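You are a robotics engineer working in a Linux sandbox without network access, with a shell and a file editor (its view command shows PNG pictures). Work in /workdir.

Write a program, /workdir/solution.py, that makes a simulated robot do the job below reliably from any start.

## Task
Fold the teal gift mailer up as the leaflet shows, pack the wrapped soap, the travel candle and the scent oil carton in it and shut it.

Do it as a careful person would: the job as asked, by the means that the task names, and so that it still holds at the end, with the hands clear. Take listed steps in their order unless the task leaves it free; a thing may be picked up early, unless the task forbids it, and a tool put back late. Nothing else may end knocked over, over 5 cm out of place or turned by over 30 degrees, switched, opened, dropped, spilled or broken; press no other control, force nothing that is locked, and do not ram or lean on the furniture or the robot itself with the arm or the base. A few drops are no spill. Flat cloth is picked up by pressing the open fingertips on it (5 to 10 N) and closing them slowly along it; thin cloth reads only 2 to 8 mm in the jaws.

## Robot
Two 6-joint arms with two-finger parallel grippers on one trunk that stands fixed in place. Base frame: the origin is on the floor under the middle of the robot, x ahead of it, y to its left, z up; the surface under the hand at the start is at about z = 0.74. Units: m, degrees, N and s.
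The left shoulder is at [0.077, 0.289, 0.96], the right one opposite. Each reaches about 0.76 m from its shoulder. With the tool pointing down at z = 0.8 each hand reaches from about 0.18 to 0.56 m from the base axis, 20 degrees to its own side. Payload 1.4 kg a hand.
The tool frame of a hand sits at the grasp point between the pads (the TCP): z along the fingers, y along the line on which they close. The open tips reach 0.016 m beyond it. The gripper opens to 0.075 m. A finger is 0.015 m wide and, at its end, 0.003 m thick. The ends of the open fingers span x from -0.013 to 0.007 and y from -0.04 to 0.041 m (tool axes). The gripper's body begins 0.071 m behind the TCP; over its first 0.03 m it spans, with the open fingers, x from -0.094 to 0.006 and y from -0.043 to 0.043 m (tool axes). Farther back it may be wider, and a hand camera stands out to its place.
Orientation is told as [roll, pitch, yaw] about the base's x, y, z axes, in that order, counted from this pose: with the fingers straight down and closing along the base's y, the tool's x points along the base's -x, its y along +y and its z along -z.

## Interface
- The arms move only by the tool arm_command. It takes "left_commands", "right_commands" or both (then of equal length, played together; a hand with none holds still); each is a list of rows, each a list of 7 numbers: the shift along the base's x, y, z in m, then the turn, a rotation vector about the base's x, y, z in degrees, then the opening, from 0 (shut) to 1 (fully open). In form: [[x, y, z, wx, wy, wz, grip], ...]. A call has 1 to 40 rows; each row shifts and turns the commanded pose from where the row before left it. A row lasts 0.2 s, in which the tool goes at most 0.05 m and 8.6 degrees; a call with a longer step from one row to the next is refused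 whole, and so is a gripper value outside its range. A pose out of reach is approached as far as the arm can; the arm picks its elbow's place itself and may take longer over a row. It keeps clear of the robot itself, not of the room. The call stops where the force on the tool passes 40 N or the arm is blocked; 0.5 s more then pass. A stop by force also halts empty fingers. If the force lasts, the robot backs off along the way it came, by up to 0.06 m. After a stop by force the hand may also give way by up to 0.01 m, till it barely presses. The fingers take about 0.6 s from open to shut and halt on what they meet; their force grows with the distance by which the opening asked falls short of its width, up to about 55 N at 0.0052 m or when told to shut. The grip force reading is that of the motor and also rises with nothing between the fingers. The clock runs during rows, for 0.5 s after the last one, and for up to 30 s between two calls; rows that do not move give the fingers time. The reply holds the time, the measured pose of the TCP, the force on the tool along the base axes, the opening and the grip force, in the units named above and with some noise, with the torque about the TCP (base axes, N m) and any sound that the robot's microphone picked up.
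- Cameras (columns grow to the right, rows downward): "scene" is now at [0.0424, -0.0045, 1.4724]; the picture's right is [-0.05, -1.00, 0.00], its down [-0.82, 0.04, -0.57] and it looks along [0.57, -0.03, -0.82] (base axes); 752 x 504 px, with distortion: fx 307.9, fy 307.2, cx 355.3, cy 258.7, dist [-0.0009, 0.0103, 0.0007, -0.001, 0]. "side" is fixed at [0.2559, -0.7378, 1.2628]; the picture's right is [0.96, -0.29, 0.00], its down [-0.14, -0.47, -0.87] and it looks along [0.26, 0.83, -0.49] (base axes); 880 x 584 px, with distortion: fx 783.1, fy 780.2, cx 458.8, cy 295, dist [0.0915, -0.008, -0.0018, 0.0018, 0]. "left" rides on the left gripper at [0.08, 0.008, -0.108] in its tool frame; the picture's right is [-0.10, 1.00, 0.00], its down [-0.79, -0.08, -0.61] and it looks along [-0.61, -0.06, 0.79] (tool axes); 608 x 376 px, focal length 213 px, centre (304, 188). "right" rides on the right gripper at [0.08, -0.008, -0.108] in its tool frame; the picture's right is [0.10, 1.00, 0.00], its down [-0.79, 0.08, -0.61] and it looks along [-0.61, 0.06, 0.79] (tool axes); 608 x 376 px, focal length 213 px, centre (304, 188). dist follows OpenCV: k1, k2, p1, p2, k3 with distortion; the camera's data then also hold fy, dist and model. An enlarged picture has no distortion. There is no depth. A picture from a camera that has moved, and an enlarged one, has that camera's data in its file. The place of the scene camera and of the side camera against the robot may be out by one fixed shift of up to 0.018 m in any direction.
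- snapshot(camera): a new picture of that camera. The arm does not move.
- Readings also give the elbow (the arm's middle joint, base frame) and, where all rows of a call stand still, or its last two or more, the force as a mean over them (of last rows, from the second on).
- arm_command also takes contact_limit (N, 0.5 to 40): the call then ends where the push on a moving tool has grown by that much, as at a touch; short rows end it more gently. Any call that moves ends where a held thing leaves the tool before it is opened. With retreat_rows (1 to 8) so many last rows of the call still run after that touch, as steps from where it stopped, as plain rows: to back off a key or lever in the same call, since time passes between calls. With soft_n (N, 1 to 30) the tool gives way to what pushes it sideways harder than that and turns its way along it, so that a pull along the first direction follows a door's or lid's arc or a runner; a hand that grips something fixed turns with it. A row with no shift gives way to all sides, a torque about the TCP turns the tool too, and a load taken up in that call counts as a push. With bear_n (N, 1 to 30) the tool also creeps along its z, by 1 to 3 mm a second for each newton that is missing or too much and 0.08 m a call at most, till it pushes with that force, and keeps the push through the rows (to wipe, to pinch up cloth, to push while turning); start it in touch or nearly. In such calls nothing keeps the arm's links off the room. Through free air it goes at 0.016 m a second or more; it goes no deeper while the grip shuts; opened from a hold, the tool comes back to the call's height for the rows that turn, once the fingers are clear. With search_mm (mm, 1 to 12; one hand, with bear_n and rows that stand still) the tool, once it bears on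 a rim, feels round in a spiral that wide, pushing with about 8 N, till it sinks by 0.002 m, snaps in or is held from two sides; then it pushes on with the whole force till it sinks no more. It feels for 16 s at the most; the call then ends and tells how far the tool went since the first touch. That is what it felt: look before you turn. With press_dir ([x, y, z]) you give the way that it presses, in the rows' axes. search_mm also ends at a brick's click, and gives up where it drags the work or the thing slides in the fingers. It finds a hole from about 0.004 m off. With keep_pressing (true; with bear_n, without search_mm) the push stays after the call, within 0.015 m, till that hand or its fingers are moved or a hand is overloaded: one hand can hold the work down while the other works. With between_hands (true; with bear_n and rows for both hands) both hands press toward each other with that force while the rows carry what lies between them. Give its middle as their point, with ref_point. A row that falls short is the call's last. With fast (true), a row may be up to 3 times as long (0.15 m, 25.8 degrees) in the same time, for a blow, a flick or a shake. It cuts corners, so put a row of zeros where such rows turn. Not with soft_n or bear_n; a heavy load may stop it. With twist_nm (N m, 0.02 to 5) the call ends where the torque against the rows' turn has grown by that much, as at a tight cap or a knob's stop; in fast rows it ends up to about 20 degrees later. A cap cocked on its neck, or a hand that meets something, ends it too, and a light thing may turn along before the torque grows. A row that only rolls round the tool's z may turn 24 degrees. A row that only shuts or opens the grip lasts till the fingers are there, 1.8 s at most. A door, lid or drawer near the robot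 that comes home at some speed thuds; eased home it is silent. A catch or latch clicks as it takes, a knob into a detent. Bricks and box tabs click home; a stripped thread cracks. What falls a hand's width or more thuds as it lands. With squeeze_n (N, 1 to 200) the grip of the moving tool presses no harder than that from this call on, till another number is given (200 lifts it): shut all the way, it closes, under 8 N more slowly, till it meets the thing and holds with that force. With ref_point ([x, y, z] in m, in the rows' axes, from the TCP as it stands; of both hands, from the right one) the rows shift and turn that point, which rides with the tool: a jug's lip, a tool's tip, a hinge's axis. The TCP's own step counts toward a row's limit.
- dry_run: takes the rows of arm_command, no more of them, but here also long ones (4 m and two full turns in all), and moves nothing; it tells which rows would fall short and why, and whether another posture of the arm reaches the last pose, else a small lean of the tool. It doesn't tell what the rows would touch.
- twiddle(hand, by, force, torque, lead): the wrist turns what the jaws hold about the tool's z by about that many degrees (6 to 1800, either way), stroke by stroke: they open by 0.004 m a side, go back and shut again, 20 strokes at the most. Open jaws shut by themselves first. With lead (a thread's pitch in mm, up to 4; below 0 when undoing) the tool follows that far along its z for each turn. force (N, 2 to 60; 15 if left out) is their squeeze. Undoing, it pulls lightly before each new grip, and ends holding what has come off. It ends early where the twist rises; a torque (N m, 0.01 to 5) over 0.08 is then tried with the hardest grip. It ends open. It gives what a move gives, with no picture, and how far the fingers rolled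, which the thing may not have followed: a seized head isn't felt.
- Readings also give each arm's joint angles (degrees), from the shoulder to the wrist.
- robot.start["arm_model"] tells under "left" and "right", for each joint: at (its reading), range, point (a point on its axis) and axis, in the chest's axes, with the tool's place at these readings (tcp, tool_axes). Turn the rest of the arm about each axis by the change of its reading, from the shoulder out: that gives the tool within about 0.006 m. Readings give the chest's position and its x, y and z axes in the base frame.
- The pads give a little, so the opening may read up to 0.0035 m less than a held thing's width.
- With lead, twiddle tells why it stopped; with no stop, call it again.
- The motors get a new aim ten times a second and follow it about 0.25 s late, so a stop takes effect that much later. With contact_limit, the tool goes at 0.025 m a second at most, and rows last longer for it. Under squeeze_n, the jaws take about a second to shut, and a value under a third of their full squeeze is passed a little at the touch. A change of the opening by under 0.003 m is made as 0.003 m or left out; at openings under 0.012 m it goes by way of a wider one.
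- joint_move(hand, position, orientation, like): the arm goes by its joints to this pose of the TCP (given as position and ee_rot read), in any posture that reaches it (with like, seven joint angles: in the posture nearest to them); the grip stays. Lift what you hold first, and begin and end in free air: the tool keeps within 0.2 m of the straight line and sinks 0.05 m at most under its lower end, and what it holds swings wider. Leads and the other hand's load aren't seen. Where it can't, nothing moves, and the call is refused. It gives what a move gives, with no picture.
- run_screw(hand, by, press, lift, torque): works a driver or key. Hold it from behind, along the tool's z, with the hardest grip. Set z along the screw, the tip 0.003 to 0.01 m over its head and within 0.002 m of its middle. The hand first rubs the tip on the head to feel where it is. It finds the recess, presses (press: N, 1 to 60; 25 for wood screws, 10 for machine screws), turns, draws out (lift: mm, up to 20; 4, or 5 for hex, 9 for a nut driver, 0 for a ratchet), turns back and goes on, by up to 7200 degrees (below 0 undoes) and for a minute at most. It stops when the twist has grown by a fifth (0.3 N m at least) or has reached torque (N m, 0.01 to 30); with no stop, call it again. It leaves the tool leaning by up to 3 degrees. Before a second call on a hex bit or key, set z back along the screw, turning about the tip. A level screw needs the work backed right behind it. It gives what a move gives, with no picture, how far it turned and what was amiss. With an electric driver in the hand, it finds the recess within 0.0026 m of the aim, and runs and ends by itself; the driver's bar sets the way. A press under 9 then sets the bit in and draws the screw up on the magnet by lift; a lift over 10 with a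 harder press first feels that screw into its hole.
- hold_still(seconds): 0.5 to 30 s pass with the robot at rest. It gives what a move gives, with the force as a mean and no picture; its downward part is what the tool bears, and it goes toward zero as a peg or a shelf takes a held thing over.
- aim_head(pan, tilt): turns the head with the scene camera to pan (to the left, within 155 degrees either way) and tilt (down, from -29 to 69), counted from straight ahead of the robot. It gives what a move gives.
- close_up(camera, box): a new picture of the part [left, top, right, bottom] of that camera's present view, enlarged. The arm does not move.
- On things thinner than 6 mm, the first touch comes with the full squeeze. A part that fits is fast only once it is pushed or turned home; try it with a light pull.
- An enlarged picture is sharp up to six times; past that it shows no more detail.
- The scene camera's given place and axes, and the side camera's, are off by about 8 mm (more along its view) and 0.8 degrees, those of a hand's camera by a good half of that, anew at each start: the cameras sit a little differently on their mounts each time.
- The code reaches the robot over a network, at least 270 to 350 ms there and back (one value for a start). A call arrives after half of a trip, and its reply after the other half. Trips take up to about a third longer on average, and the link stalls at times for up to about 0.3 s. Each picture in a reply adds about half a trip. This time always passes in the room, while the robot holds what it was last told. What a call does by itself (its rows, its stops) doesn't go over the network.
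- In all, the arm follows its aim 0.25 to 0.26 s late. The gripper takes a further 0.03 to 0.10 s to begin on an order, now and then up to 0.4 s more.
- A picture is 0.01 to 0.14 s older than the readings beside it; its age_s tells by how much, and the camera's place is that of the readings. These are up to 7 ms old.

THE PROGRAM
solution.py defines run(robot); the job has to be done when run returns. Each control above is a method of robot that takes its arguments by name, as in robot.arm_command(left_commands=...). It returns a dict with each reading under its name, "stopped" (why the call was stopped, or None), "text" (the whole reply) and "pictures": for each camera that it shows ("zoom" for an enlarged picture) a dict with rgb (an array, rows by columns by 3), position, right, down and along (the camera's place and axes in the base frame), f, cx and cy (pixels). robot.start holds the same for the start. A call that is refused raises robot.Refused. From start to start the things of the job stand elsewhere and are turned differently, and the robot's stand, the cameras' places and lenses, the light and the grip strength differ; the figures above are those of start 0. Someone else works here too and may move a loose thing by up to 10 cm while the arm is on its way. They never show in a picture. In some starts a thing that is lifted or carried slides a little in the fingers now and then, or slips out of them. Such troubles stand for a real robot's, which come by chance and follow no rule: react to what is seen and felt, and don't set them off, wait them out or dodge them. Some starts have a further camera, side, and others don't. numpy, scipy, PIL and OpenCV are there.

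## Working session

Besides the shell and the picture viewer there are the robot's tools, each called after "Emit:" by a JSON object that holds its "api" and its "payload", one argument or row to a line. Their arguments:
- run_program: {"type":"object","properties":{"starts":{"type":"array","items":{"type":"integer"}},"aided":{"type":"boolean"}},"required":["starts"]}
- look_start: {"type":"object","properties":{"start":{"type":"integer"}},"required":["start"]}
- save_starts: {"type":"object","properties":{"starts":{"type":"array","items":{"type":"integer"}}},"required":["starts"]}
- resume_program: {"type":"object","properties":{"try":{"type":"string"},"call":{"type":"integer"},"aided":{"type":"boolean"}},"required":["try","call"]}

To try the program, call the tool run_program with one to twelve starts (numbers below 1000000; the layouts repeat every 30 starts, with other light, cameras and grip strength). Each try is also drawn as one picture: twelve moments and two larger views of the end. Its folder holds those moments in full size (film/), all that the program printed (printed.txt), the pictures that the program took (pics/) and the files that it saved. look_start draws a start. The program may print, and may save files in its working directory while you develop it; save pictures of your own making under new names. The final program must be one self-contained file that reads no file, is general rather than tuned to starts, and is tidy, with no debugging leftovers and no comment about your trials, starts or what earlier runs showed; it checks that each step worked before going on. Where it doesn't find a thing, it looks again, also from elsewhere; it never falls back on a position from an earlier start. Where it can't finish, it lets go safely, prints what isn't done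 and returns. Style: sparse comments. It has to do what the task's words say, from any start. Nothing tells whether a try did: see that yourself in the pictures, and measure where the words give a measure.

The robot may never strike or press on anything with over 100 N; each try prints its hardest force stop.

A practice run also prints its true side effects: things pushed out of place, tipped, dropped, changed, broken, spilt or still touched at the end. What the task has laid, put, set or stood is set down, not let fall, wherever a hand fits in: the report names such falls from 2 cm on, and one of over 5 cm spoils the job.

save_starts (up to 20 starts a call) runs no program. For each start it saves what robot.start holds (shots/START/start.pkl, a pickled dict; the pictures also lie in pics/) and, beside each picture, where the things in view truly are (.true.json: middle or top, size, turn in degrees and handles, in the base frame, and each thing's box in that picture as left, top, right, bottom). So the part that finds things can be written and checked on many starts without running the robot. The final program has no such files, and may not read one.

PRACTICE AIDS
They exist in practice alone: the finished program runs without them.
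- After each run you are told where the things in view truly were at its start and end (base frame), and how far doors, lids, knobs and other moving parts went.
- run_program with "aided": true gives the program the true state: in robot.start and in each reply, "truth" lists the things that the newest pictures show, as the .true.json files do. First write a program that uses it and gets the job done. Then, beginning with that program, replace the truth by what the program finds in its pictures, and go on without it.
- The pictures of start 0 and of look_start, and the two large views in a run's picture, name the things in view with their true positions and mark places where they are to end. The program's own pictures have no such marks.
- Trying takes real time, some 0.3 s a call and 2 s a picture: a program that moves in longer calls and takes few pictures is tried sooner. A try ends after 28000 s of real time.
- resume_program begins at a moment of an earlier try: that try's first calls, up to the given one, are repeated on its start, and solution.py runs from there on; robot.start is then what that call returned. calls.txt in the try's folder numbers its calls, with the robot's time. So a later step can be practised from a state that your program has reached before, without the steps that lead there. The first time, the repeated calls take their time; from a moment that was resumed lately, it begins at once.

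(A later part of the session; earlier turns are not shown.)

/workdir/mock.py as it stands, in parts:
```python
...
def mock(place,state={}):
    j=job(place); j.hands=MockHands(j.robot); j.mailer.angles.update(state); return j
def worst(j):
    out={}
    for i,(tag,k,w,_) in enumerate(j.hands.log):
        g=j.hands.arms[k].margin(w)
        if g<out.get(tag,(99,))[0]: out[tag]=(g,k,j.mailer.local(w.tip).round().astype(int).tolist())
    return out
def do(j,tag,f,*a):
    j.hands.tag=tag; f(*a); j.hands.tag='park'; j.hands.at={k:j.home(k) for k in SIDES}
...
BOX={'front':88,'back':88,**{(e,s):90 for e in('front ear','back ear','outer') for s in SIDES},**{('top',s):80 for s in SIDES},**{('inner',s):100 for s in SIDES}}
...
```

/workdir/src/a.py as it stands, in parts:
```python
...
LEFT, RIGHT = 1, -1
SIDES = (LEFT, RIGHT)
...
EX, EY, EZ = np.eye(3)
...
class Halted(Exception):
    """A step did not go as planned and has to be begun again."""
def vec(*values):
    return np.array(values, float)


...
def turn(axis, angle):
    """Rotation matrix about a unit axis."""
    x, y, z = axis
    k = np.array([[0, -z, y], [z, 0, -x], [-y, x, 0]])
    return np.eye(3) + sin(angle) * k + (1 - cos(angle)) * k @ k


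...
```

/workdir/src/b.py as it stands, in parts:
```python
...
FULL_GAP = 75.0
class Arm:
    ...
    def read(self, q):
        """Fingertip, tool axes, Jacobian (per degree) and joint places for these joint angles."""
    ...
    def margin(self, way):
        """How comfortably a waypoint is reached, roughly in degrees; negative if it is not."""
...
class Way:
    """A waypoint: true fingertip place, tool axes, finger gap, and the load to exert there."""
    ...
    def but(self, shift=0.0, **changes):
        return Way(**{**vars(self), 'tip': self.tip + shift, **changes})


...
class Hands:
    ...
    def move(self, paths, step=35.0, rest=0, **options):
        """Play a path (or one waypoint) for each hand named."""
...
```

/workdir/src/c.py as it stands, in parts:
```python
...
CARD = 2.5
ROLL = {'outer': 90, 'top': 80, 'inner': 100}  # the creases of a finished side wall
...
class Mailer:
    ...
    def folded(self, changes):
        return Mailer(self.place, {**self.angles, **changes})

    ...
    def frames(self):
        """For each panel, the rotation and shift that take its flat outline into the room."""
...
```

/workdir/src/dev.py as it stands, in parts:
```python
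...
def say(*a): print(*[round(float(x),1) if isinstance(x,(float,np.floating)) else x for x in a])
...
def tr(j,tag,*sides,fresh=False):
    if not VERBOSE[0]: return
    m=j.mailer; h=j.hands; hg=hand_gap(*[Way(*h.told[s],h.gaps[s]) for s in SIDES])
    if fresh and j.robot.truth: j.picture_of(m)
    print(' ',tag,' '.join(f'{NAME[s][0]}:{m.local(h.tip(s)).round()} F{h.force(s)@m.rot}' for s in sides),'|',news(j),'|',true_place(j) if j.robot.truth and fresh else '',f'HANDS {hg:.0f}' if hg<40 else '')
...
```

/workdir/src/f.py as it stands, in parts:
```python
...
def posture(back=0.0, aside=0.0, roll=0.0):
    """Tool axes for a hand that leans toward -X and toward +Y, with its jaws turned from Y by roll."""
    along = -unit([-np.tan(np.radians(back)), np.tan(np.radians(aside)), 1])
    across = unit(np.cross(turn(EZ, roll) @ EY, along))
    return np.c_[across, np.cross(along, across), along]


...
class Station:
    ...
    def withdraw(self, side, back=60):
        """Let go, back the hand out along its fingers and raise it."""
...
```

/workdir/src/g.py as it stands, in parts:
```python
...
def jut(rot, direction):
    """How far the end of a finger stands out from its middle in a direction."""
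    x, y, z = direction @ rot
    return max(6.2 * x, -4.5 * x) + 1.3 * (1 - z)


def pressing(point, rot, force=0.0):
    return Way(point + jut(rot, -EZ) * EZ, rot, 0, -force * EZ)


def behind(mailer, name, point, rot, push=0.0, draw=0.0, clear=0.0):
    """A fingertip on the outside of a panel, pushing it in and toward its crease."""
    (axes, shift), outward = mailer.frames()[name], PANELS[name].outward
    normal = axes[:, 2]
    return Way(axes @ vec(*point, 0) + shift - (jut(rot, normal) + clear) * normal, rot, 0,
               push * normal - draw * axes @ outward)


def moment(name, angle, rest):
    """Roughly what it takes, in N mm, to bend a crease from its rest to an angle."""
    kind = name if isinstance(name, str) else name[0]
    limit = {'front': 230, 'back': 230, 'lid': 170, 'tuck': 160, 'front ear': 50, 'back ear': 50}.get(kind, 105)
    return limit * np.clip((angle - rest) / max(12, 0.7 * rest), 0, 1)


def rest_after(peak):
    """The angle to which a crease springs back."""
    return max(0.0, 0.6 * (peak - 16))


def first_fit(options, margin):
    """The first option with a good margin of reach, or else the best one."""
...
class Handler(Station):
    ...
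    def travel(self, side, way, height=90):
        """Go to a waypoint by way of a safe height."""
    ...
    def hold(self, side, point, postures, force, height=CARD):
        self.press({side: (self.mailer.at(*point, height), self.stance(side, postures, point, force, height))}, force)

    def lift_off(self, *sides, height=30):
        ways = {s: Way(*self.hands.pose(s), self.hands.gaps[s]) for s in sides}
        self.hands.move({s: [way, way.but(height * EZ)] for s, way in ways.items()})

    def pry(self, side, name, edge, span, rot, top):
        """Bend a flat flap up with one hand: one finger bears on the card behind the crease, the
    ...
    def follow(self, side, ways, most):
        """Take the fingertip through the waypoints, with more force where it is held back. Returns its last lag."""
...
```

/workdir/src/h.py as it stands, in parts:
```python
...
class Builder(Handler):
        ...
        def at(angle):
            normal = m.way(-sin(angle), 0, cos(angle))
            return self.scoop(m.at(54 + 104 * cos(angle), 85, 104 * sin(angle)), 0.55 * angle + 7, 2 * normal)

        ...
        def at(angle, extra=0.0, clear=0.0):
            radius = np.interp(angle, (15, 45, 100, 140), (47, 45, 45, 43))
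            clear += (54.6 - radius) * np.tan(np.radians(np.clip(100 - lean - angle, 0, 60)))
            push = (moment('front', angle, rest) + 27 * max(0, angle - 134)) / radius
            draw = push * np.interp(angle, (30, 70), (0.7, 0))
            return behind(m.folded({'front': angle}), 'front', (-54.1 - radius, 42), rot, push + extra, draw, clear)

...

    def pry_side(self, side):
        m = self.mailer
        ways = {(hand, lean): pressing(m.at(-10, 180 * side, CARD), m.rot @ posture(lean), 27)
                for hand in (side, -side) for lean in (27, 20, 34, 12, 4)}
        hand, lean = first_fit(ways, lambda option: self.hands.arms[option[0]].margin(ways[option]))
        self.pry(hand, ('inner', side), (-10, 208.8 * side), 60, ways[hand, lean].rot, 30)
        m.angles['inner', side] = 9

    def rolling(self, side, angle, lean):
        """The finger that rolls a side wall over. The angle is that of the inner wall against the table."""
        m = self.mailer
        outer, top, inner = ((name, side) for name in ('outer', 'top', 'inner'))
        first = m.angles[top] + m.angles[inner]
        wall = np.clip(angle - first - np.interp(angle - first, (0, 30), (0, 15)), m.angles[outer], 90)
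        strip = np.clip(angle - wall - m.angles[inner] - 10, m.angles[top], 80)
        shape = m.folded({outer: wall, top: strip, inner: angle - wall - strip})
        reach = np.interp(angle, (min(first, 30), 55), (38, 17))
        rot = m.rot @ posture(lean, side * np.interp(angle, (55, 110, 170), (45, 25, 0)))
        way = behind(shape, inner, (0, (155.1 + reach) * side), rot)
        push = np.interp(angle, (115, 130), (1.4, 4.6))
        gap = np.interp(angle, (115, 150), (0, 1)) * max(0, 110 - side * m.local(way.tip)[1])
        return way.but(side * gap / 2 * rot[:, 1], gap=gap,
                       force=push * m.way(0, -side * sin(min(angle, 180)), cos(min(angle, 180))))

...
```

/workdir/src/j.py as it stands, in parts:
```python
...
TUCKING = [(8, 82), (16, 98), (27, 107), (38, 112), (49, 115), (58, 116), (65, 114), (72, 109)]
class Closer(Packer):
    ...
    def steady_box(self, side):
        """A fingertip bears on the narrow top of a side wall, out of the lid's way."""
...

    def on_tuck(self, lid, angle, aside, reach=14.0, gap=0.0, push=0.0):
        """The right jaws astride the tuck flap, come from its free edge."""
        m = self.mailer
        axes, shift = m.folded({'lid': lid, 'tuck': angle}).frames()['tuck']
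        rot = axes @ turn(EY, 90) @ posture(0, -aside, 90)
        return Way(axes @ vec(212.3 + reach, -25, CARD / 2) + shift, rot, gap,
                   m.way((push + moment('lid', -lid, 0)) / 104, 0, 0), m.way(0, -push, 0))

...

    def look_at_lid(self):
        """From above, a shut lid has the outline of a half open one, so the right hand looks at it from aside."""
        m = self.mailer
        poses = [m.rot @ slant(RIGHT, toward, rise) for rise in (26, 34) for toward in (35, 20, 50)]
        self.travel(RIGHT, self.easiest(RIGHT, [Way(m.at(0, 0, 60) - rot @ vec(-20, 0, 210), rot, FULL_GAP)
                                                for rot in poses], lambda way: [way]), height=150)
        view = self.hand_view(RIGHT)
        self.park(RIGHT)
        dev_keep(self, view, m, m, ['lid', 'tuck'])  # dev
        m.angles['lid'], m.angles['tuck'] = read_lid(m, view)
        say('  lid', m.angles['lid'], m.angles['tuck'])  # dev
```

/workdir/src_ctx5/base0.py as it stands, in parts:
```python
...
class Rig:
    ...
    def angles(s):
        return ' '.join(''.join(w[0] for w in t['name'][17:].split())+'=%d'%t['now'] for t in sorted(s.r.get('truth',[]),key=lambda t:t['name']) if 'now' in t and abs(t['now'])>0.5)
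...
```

```bash
cd /workdir && sed -n 30,60p mock.py; cat > t14.py <<'E'
from mock import *
import off,itertools
from multiprocessing import Pool
RW={'front':88,'back':88,**{(n,-1):a for n,a in ROLL.items()},('front ear',-1):90,('back ear',-1):90,('front ear',1):-28,('back ear',1):-14,('wing',1):8}
def one(p):
    j=mock(p,RW); j.tabs[-1]=2; m=j.mailer
    do(j,'ears',j.fold_ears,LEFT)
    do(j,'pry',j.pry_side,LEFT)
    do(j,'roll',j.roll_side,LEFT)
    m.angles.update(BOX); j.hands.g=2.5
    for t,f,a in (('tuck',j.fold_tuck,()),('wR',j.fold_wing,(RIGHT,)),('wL',j.fold_wing,(LEFT,)),('in',j.tuck_in,()),('press',j.press_lid,())):
        do(j,t,f,*a)
    w=worst(j); return p,' '.join(f'{k}:{v[0]:.0f}{"LR"[v[1]<0]}' for k,v in w.items() if k!='park')
if __name__=='__main__':
    with Pool(4) as P:
        for r in P.imap(one,[(x,y,h) for y in(50,110,180) for x in(412,424,436) for h in(-4,1,6)]): print(*r)
E
python3 - <<'E'
def sub(f,a,b,n=1):
    s=open(f).read(); assert s.count(a)>=1,(f,a); open(f,'w').write(s.replace(a,b) if n==0 else s.replace(a,b,n))
s=open('/workdir/src/h.py').read()
a=s.index("    def pry_side"); b=s.index("    def rolling")
s=s[:a]+'''    def pry_side(self, side):
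        """Lift the free edge of a side panel. The less the hand can lean, the farther it keeps from the lid."""
        m, edges = self.mailer, {27: (-10, 208.8), 21: (-27, 211.2), 34: (-10, 208.8), 14: (-36, 211.2)}
        ways = {(hand, lean): pressing(m.at(x, 176 * side, 12), m.rot @ posture(lean), 27)
                for lean, (x, _) in edges.items() for hand in (side, -side)}
        hand, lean = first_fit(ways, lambda option: self.hands.arms[option[0]].margin(ways[option]))
        self.pry(hand, ('inner', side), edges[lean] * vec(1, side), 60, ways[hand, lean].rot, 33)
        m.angles['inner', side] = 10

'''+s[b:]
open('/workdir/src/h.py','w').write(s)
E
time python3 t14.py
```

```text
    m=j.mailer
    m.angles['front']=8; do(j,'pryF',j.pry_front); m.angles['front']=22
    do(j,'raise',j.raise_back); do(j,'front',j.fold_front); do(j,'back',j.fold_back)
    do(j,'earR',j.fold_ears,RIGHT,80); do(j,'earL',j.fold_ears,LEFT,80); do(j,'square',j.square_walls)
    for s in (RIGHT,LEFT): do(j,'pry'+NAME[s][0],j.pry_side,s); do(j,'roll'+NAME[s][0],j.roll_side,s)
BOX={'front':88,'back':88,**{(e,s):90 for e in('front ear','back ear','outer') for s in SIDES},**{('top',s):80 for s in SIDES},**{('inner',s):100 for s in SIDES}}
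def shut(j):
    for s in SIDES: do(j,'wing'+NAME[s][0],j.fold_wing,s)
    do(j,'tuck',j.fold_tuck); do(j,'close',j.tuck_in)
(412, 50, -4) ears:16R pry:6L roll:17R tuck:13R wR:16R wL:11R in:16R press:21R
(412, 50, 1) ears:19R pry:14L roll:21L tuck:10R wR:15L wL:18R in:15L press:21R
(412, 50, 6) ears:21R pry:6L roll:18L tuck:8L wR:8L wL:12L in:8L press:21R
(424, 50, -4) ears:21R pry:12L roll:21L tuck:11R wR:19R wL:16R in:16R press:21R
(424, 50, 1) ears:21R pry:8L roll:21L tuck:10R wR:21L wL:20L in:10R press:21R
(424, 50, 6) ears:21R pry:11L roll:21L tuck:11R wR:14L wL:15L in:-1R press:21R
(436, 50, -4) ears:21R pry:17L roll:21L tuck:11R wR:20R wL:21L in:10R press:21R
(436, 50, 1) ears:21R pry:9L roll:21L tuck:12R wR:21L wL:21L in:-0R press:21R
(436, 50, 6) ears:21R pry:6L roll:21L tuck:13R wR:20L wL:17L in:-3R press:21R
(412, 110, -4) ears:16R pry:7L roll:18R tuck:16R wR:14R wL:12R in:-1R press:21R
(412, 110, 1) ears:20R pry:14L roll:20L tuck:16R wR:17L wL:19R in:-3R press:21R
(412, 110, 6) ears:20L pry:6L roll:17L tuck:9L wR:9L wL:15L in:-6R press:21R
(424, 110, -4) ears:21R pry:12L roll:21L tuck:17R wR:15R wL:17R in:-3R press:21R
(424, 110, 1) ears:21R pry:9L roll:21L tuck:7R wR:19R wL:21L in:-5R press:21R
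(424, 110, 6) ears:21R pry:12L roll:21L tuck:15L wR:15L wL:18L in:-8R press:21R
(436, 110, -4) ears:19L pry:18L roll:21L tuck:12R wR:15R wL:21L in:-5R press:21R
(436, 110, 1) ears:21R pry:9L roll:21L tuck:16R wR:20R wL:21L in:-8R press:21R
(436, 110, 6) ears:21R pry:6L roll:21L tuck:12R wR:21L wL:21L in:-10R press:21R
(412, 180, -4) ears:9L pry:9L roll:20R tuck:21L wR:9R wL:13R in:-3R press:12R
(412, 180, 1) ears:19L pry:16L roll:19L tuck:18R wR:13R wL:20R in:-6R press:10R
(412, 180, 6) ears:21R pry:8L roll:16L tuck:0R wR:13L wL:18L in:-9R press:7R
(424, 180, -4) ears:4L pry:14L roll:21L tuck:21L wR:9R wL:19R in:-5R press:4R
(424, 180, 1) ears:17L pry:11L roll:21L tuck:10R wR:14R wL:21L in:-8R press:1R
(424, 180, 6) ears:21R pry:14L roll:21L tuck:-2R wR:18L wL:21L in:-6R press:-1R
(436, 180, -4) ears:-1L pry:20L roll:21L tuck:17R wR:10R wL:21L in:-8R press:-1R
(436, 180, 1) ears:14L pry:11L roll:21L tuck:-0R wR:15R wL:21L in:-4R press:21R
(436, 180, 6) ears:21R pry:8L roll:21L tuck:-5R wR:19R wL:21L in:-8R press:21R
real	0m13.076s
user	0m25.203s
sys	0m0.131s
```

```bash
cd /workdir && python3 - <<'E'
s=open('/workdir/src/j.py').read()
a=s.index("    def on_tuck"); b=s.index("    def look_at_lid")
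s=s[:a]+'''    def best_hand(self, asides, ways):
        """The hand, and its lean to its own side, that get through ways(lean) most easily."""
        return max(((side, side * aside) for side in SIDES for aside in asides),
                   key=lambda option: min(*map(self.hands.arms[option[0]].margin, ways(option[1])), 20 - abs(option[1]) / 6))

    def on_tuck(self, lid, angle, aside, gap=0.0, push=0.0):
        """Jaws astride the tuck flap, come from its free edge."""
        m, side = self.mailer, np.sign(aside)
        axes, shift = m.folded({'lid': lid, 'tuck': angle}).frames()['tuck']
        rot = axes @ turn(EY, 90) @ posture(0, aside, -90 * side)
        return Way(axes @ vec(226.3, 25 * side, CARD / 2) + shift, rot, gap,
                   m.way((push + moment('lid', -lid, 0)) / 104, 0, 0), m.way(0, -push, 0))

    def fold_tuck(self, peak=112, back=-28):
        """Crease the tuck flap, bending the lid back as far as the wrist needs it."""
        m, hands, lid, rest = self.mailer, self.hands, self.mailer.angles['lid'], self.mailer.angles['tuck']
        side, aside = self.best_hand((30, 42, 54), lambda a: [self.on_tuck(lid, rest, a), self.on_tuck(back, peak, a, push=160)])
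        after = max(rest, rest_after(peak))
        self.steady_box(-side)
        around = self.on_tuck(lid, rest, aside, gap=60)
        self.travel(side, around.but(m.way(0, 85 * side, 5)), height=150)
        hands.move({side: around}, step=15)
        hands.move({side: self.on_tuck(lid, rest, aside)}, squeeze_n=30, rest=5)
        tr(self, f'astride {hands.gap(side):.1f}', side, -side, fresh=True)  # dev
        if not 1 < hands.gap(side) < 6:
            raise Halted('the tuck flap is not in the jaws')
        for b, a in np.linspace((lid, rest), (back, peak), 6)[1:]:
            hands.move({side: self.on_tuck(b, a, aside, push=moment('tuck', a, rest))}, step=12)
        tr(self, f'tuck {hands.gap(side):.1f}', side, fresh=True)  # dev
        hands.move({side: [self.on_tuck(b, a, aside, push=moment('tuck', a, after))
                           for b, a in np.linspace((back, peak), (-14, after), 4)]}, step=12)
        around = self.on_tuck(-14, after, aside, gap=40)
        hands.move({side: [around] * 3 + [around.but(m.way(0, 100 * side, 5))]}, step=15, squeeze_n=200)
        self.withdraw(-side)
        m.angles.update(lid=-10, tuck=after)

    def over_corner(self, lid, tuck, rest, aside):
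        """One fingertip on the tuck flap and the other on the lid."""
        m = self.mailer
        shape, rot = m.folded({'lid': lid, 'tuck': tuck}), m.rot @ posture(8, aside, -90 * np.sign(aside))
        reach = np.interp(lid, (50, 72), (35, 22))
        front = behind(shape, 'tuck', (212.3 + reach, 0), rot, moment('tuck', tuck, rest) / reach)
        across, (axes, shift) = rot[:, 1] * np.sign(rot[:, 1] @ m.way(1, 0, 0)), shape.frames()['lid']
        lever = front.tip - axes @ vec(108.7, 0, 0) - shift
        gap = (lever @ axes[:, 2] + jut(rot, axes[:, 2])) / -(across @ axes[:, 2])
        gap = min(58, gap) + np.interp(tuck, (82, 107), (16, 0))
        lacking = moment('lid', lid, 0) + np.cross(lever, front.force) @ axes[:, 1]
        return front.but(across * gap / 2, gap=gap,
                         force=front.force + max(0, lacking) / ((lever + gap * across) @ axes[:, 0]) * axes[:, 2])

    def on_lid(self, lid, back, force, aside):
        """The far fingertip of the open hand on the lid."""
        m = self.mailer
        rot = m.rot @ posture(back, aside, -90 * np.sign(aside))
        way = behind(m.folded({'lid': lid}), 'lid', (148, 0), rot, force)
        return way.but(-FULL_GAP / 2 * rot[:, 1] * np.sign(rot[:, 1] @ m.way(1, 0, 0)), gap=FULL_GAP)

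    def tuck_in(self):
        """Bring the lid down with the tuck flap bent in, so that it passes inside the front wall."""
        m, hands, first, rest = self.mailer, self.hands, self.mailer.angles['lid'], min(self.mailer.angles['tuck'], 70)
        side, aside = self.best_hand((36, 45), lambda a: [self.over_corner(*step, rest, a) for step in TUCKING[::3]]
                                     + [self.on_lid(85, -6, 8, a)])
        say('   tuck_in', side, aside)  # dev
        self.steady_box(-side)
        start = self.over_corner(first, rest, rest, aside).but(force=0 * EZ)
        self.travel(side, start.but(15 * EZ), height=200)
        ways = [self.over_corner(max(lid, min(first, 52)), tuck, rest, aside) for lid, tuck in TUCKING]
        if self.follow(side, ways, 3.5) > 16:
            self.catching = SIDES
            raise Halted('the lid does not go down')
        for step in ((74, 4, 6), (78, -5, 7), (85, -6, 8)):
            hands.move({side: self.on_lid(*step, aside)}, step=6)
            tr(self, f'{step}', side, fresh=True)  # dev
        self.lift_off(side, height=70)
        self.withdraw(-side)
        m.angles.update(lid=90, tuck=88)

    def press_lid(self):
        self.hold(LEFT, (-30, 10), [(10, 15, 0), (5, 25, -45)], 14, 57)
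        self.lift_off(LEFT)

'''+s[b:]
open('/workdir/src/j.py','w').write(s)
E
sed -i 's/for y in(50,110,180) for x in(412,424,436) for h in(-4,1,6)/for y in(20,60,110,180,240) for x in(408,426) for h in(-4,4)/' t14.py; python3 t14.py
```

```text
(408, 20, -4) ears:14R pry:9L roll:15R tuck:9R wR:14R wL:8R in:8R press:21L
(408, 20, 4) ears:19R pry:7L roll:18L tuck:8L wR:8L wL:13L in:16L press:21L
(426, 20, -4) ears:21R pry:13L roll:21L tuck:11R wR:18R wL:17R in:16L press:21L
(426, 20, 4) ears:21R pry:4L roll:21L tuck:8R wR:17L wL:17L in:16L press:21L
(408, 60, -4) ears:14R pry:9L roll:16R tuck:14R wR:16R wL:9R in:9R press:21L
(408, 60, 4) ears:20R pry:7L roll:17L tuck:9L wR:9L wL:14L in:16L press:21L
(426, 60, -4) ears:21R pry:12L roll:21L tuck:11R wR:19R wL:17R in:16L press:21L
(426, 60, 4) ears:21R pry:4L roll:21L tuck:12R wR:18L wL:18L in:16L press:21L
(408, 110, -4) ears:14R pry:10L roll:16R tuck:15R wR:13R wL:10R in:10R press:21L
(408, 110, 4) ears:20R pry:8L roll:16L tuck:10L wR:10L wL:16L in:16L press:21L
(426, 110, -4) ears:21R pry:13L roll:21L tuck:17R wR:15R wL:18R in:16L press:21L
(426, 110, 4) ears:21R pry:5L roll:21L tuck:16R wR:19L wL:20L in:16L press:21L
(408, 180, -4) ears:10L pry:12L roll:18R tuck:20R wR:8R wL:11R in:11R press:21L
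(408, 180, 4) ears:20R pry:9L roll:15L tuck:12R wR:14L wL:19L in:16L press:21L
(426, 180, -4) ears:3L pry:15L roll:21L tuck:21L wR:10R wL:20R in:16L press:21L
(426, 180, 4) ears:21R pry:7L roll:21L tuck:-1L wR:17R wL:21L in:16L press:21L
(408, 240, -4) ears:-3L pry:9L roll:7R tuck:4R wR:5R wL:13R in:13R press:21L
(408, 240, 4) ears:10L pry:11L roll:6R tuck:-12L wR:13R wL:21L in:16L press:21L
(426, 240, -4) ears:-6L pry:18L roll:-1R tuck:-5L wR:6R wL:11L in:11L press:21L
(426, 240, 4) ears:5L pry:9L roll:-1R tuck:-10L wR:14R wL:21L in:16L press:21L
```

```bash
cd /workdir && ls runs/062_start20/film/ | head -20; grep -n "" runs/062_start20/calls.txt | sed -n 328,346p | cut -c1-150; awk "/^== pry_side-1 /,/^== slide2 /" runs/062_start14/printed.txt | cut -c1-150
```

```text
00_0s.png
01_33s.png
02_74s.png
03_112s.png
04_168s.png
05_241s.png
06_342s.png
07_482s.png
08_665s.png
09_782s.png
10_838s.png
11_845s.png
328:328 798.9 s close_up
329:329 803.9 s arm_command
330:330 804.2 s close_up
331:331 804.9 s snapshot
332:332 805.4 s snapshot
333:333 807.8 s arm_command
334:334 812.1 s arm_command
335:335 815.4 s arm_command
336:336 815.7 s close_up
337:337 819.7 s arm_command
338:338 823.3 s arm_command
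339:339 825.0 s arm_command
340:340 826.9 s arm_command
341:341 828.3 s arm_command
342:342 830.6 s arm_command
343:343 833.9 s arm_command
344:344 834.3 s close_up
345:345 835.7 s snapshot
346:346 836.4 s close_up
== pry_side-1 call 154 t=379
  pinched 59.0 r:[ -12. -179.   -1.] F[ -1.6  -3.3 -24.5] | front=83 back=86 Rfrea=96 |  
  rocked 54.6 r:[ -11. -173.   21.] F[ -0.4  -3.  -20. ] | Rto=4 Rin=29 |  
  look 162 [412.  236.5   9.2] 0.70/237 Rto=-3 Rin=14 | off [14.  18.5 -0.8] back 83!=86 lid 6!=1 Lin 4!=0
== roll_side-1 call 162 t=405
   confirm 4651.3
   HALTED the mailer has moved
  look 168 [411.9 236.5   9.2] 0.72/244 back=78 lid=2 Lwi=8 | off [13.9 18.5 -0.8] Lin 4!=0
== square_walls2 call 168 t=417
  look 181 [409.6 236.2   9.9] 0.70/237 back=83 lid=6 Lwi=13 | off [14.6 18.2 -0.1] back 83!=87 lid 6!=2 Lfrea -23!=-27
== roll_side-2 call 181 t=458
   confirm 1793.7
   HALTED the mailer has moved
  look 187 [409.6 236.2   9.9] 0.72/241 back=80 Lin=5 Rto=-7 Rin=18 | off [14.6 18.2 -0.1] back 80!=84 lid 5!=1 Lin 5!=0
== roll_side-3 call 187 t=469
  rolled r:[ -2. -86.  53.] F[-0.  -0.8 -3.1] | back=84 Rbaea=90 Rou=90 Rto=78 Rin=40 | [398. 220.  11.] 
  bent r:[ -2. -78.  45.] F[ 0.4 -1.  -1.7] | Rfrea=89 Rou=87 Rto=87 Rin=39 | [398. 220.  11.] 
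  down 1.0 31.9 r:[  1. -78.  32.] F[ 1.7  0.8 -4. ] | front=84 Rfrea=92 Rbaea=91 Rou=90 Rto=90 Rin=54 | [398. 220.  11.] 
  down 3.8 31.9 r:[ -1. -78.  19.] F[-0.1 -0.4 -2.9] | Rfrea=90 Rbaea=90 Rou=89 Rto=91 Rin=64 | [398. 220.  11.] 
  ! 203 arm_command stopped in row 7 (right hand): the held thing left the tool; the commanded pose is now the measured one []
  pinched 8.6 r:[ -3. -90.  12.] F[-0.5 -0.5  1.2] | front=83 Rou=90 Rto=72 Rin=108 | [398. 220.  11.] 
  tilt 0 8.6 r:[ -8. -90.  13.] F[  0.7  -0.3 -16.9] |  | [395. 217.  11.] 
  ! 210 arm_command None ['heard: click, click']
  tilt 9 12.1 r:[ -8. -89.  14.] F[ -0.8  -6.1 -13. ] | Rto=81 Rin=100 | [396. 217.  12.] 
  look 214 [410.4 238.2  11.3] 0.66/190 front=87 back=85 Lto=-3 Rou=90 Rto=80 Rin=100 | off [14.4 17.2 -0.7] lid 4!=1 Lto -3!=1 Lin 6!=0
== slide2 call 214 t=528
```

```bash
cd /workdir && ls && wc -l src/*.py && cat mk.sh fin.sh r.sh
```

```text
__pycache__
an1.py
arm1.py
arm2.py
arm3.py
cam.py
camfit.pkl
fin.sh
geo1.py
geo2.py
geo3.py
grid.pkl
last.sh
lay.py
mk.sh
mock.py
mont.py
off.py
p.sh
pics
r.sh
runs
s.py
shots
solution.py
src
src_ctx5
start0
t1.py
t10.py
t11.py
t12.py
t13.py
t14.py
t2.py
t3.py
t4.py
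t5.py
t6.py
t7.py
t8.py
t9.py
t_cal.py
tg.py
tips1.py
tl.py
top.py
tv.py
vl.py
    66 src/a.py
   229 src/b.py
    77 src/base0.py
   120 src/c.py
   268 src/d.py
   136 src/dev.py
    70 src/e.py
   185 src/f.py
   208 src/g.py
   262 src/h.py
   193 src/i.py
   146 src/j.py
   114 src/k.py
    46 src/kin0.py
  2120 total
cd /workdir; cat $(ls src/?.py) src/dev.py - > solution.py; python3 -m py_compile solution.py && echo built
cd /workdir; cat src/?.py | grep -v '# dev$' | sed 's/except Halted as why:$/except Halted:/' | python3 -c "
import sys,re
s=sys.stdin.read(); s=re.sub(r'\n+(# -{20,})',r'\n\n\n\1',s); print(s.rstrip())" > solution.py; python3 -m py_compile solution.py && echo final built; python3 -m pyflakes solution.py 2>/dev/null
# usage: sh r.sh TRY CKNAME 'python statements before work' 'steps'
sh mk.sh <<F
def run(robot):
    j=resume(robot,Job,'$1','$2')
    $3
    try: j.look(j.mailer); ${4:-j.work(j.folding_steps); j.work(j.packing_steps); j.work(j.closing_steps)}
    except GiveUp as e: print('GIVEUP',e)
    except Stop: return
    dev_end(j)
F
```

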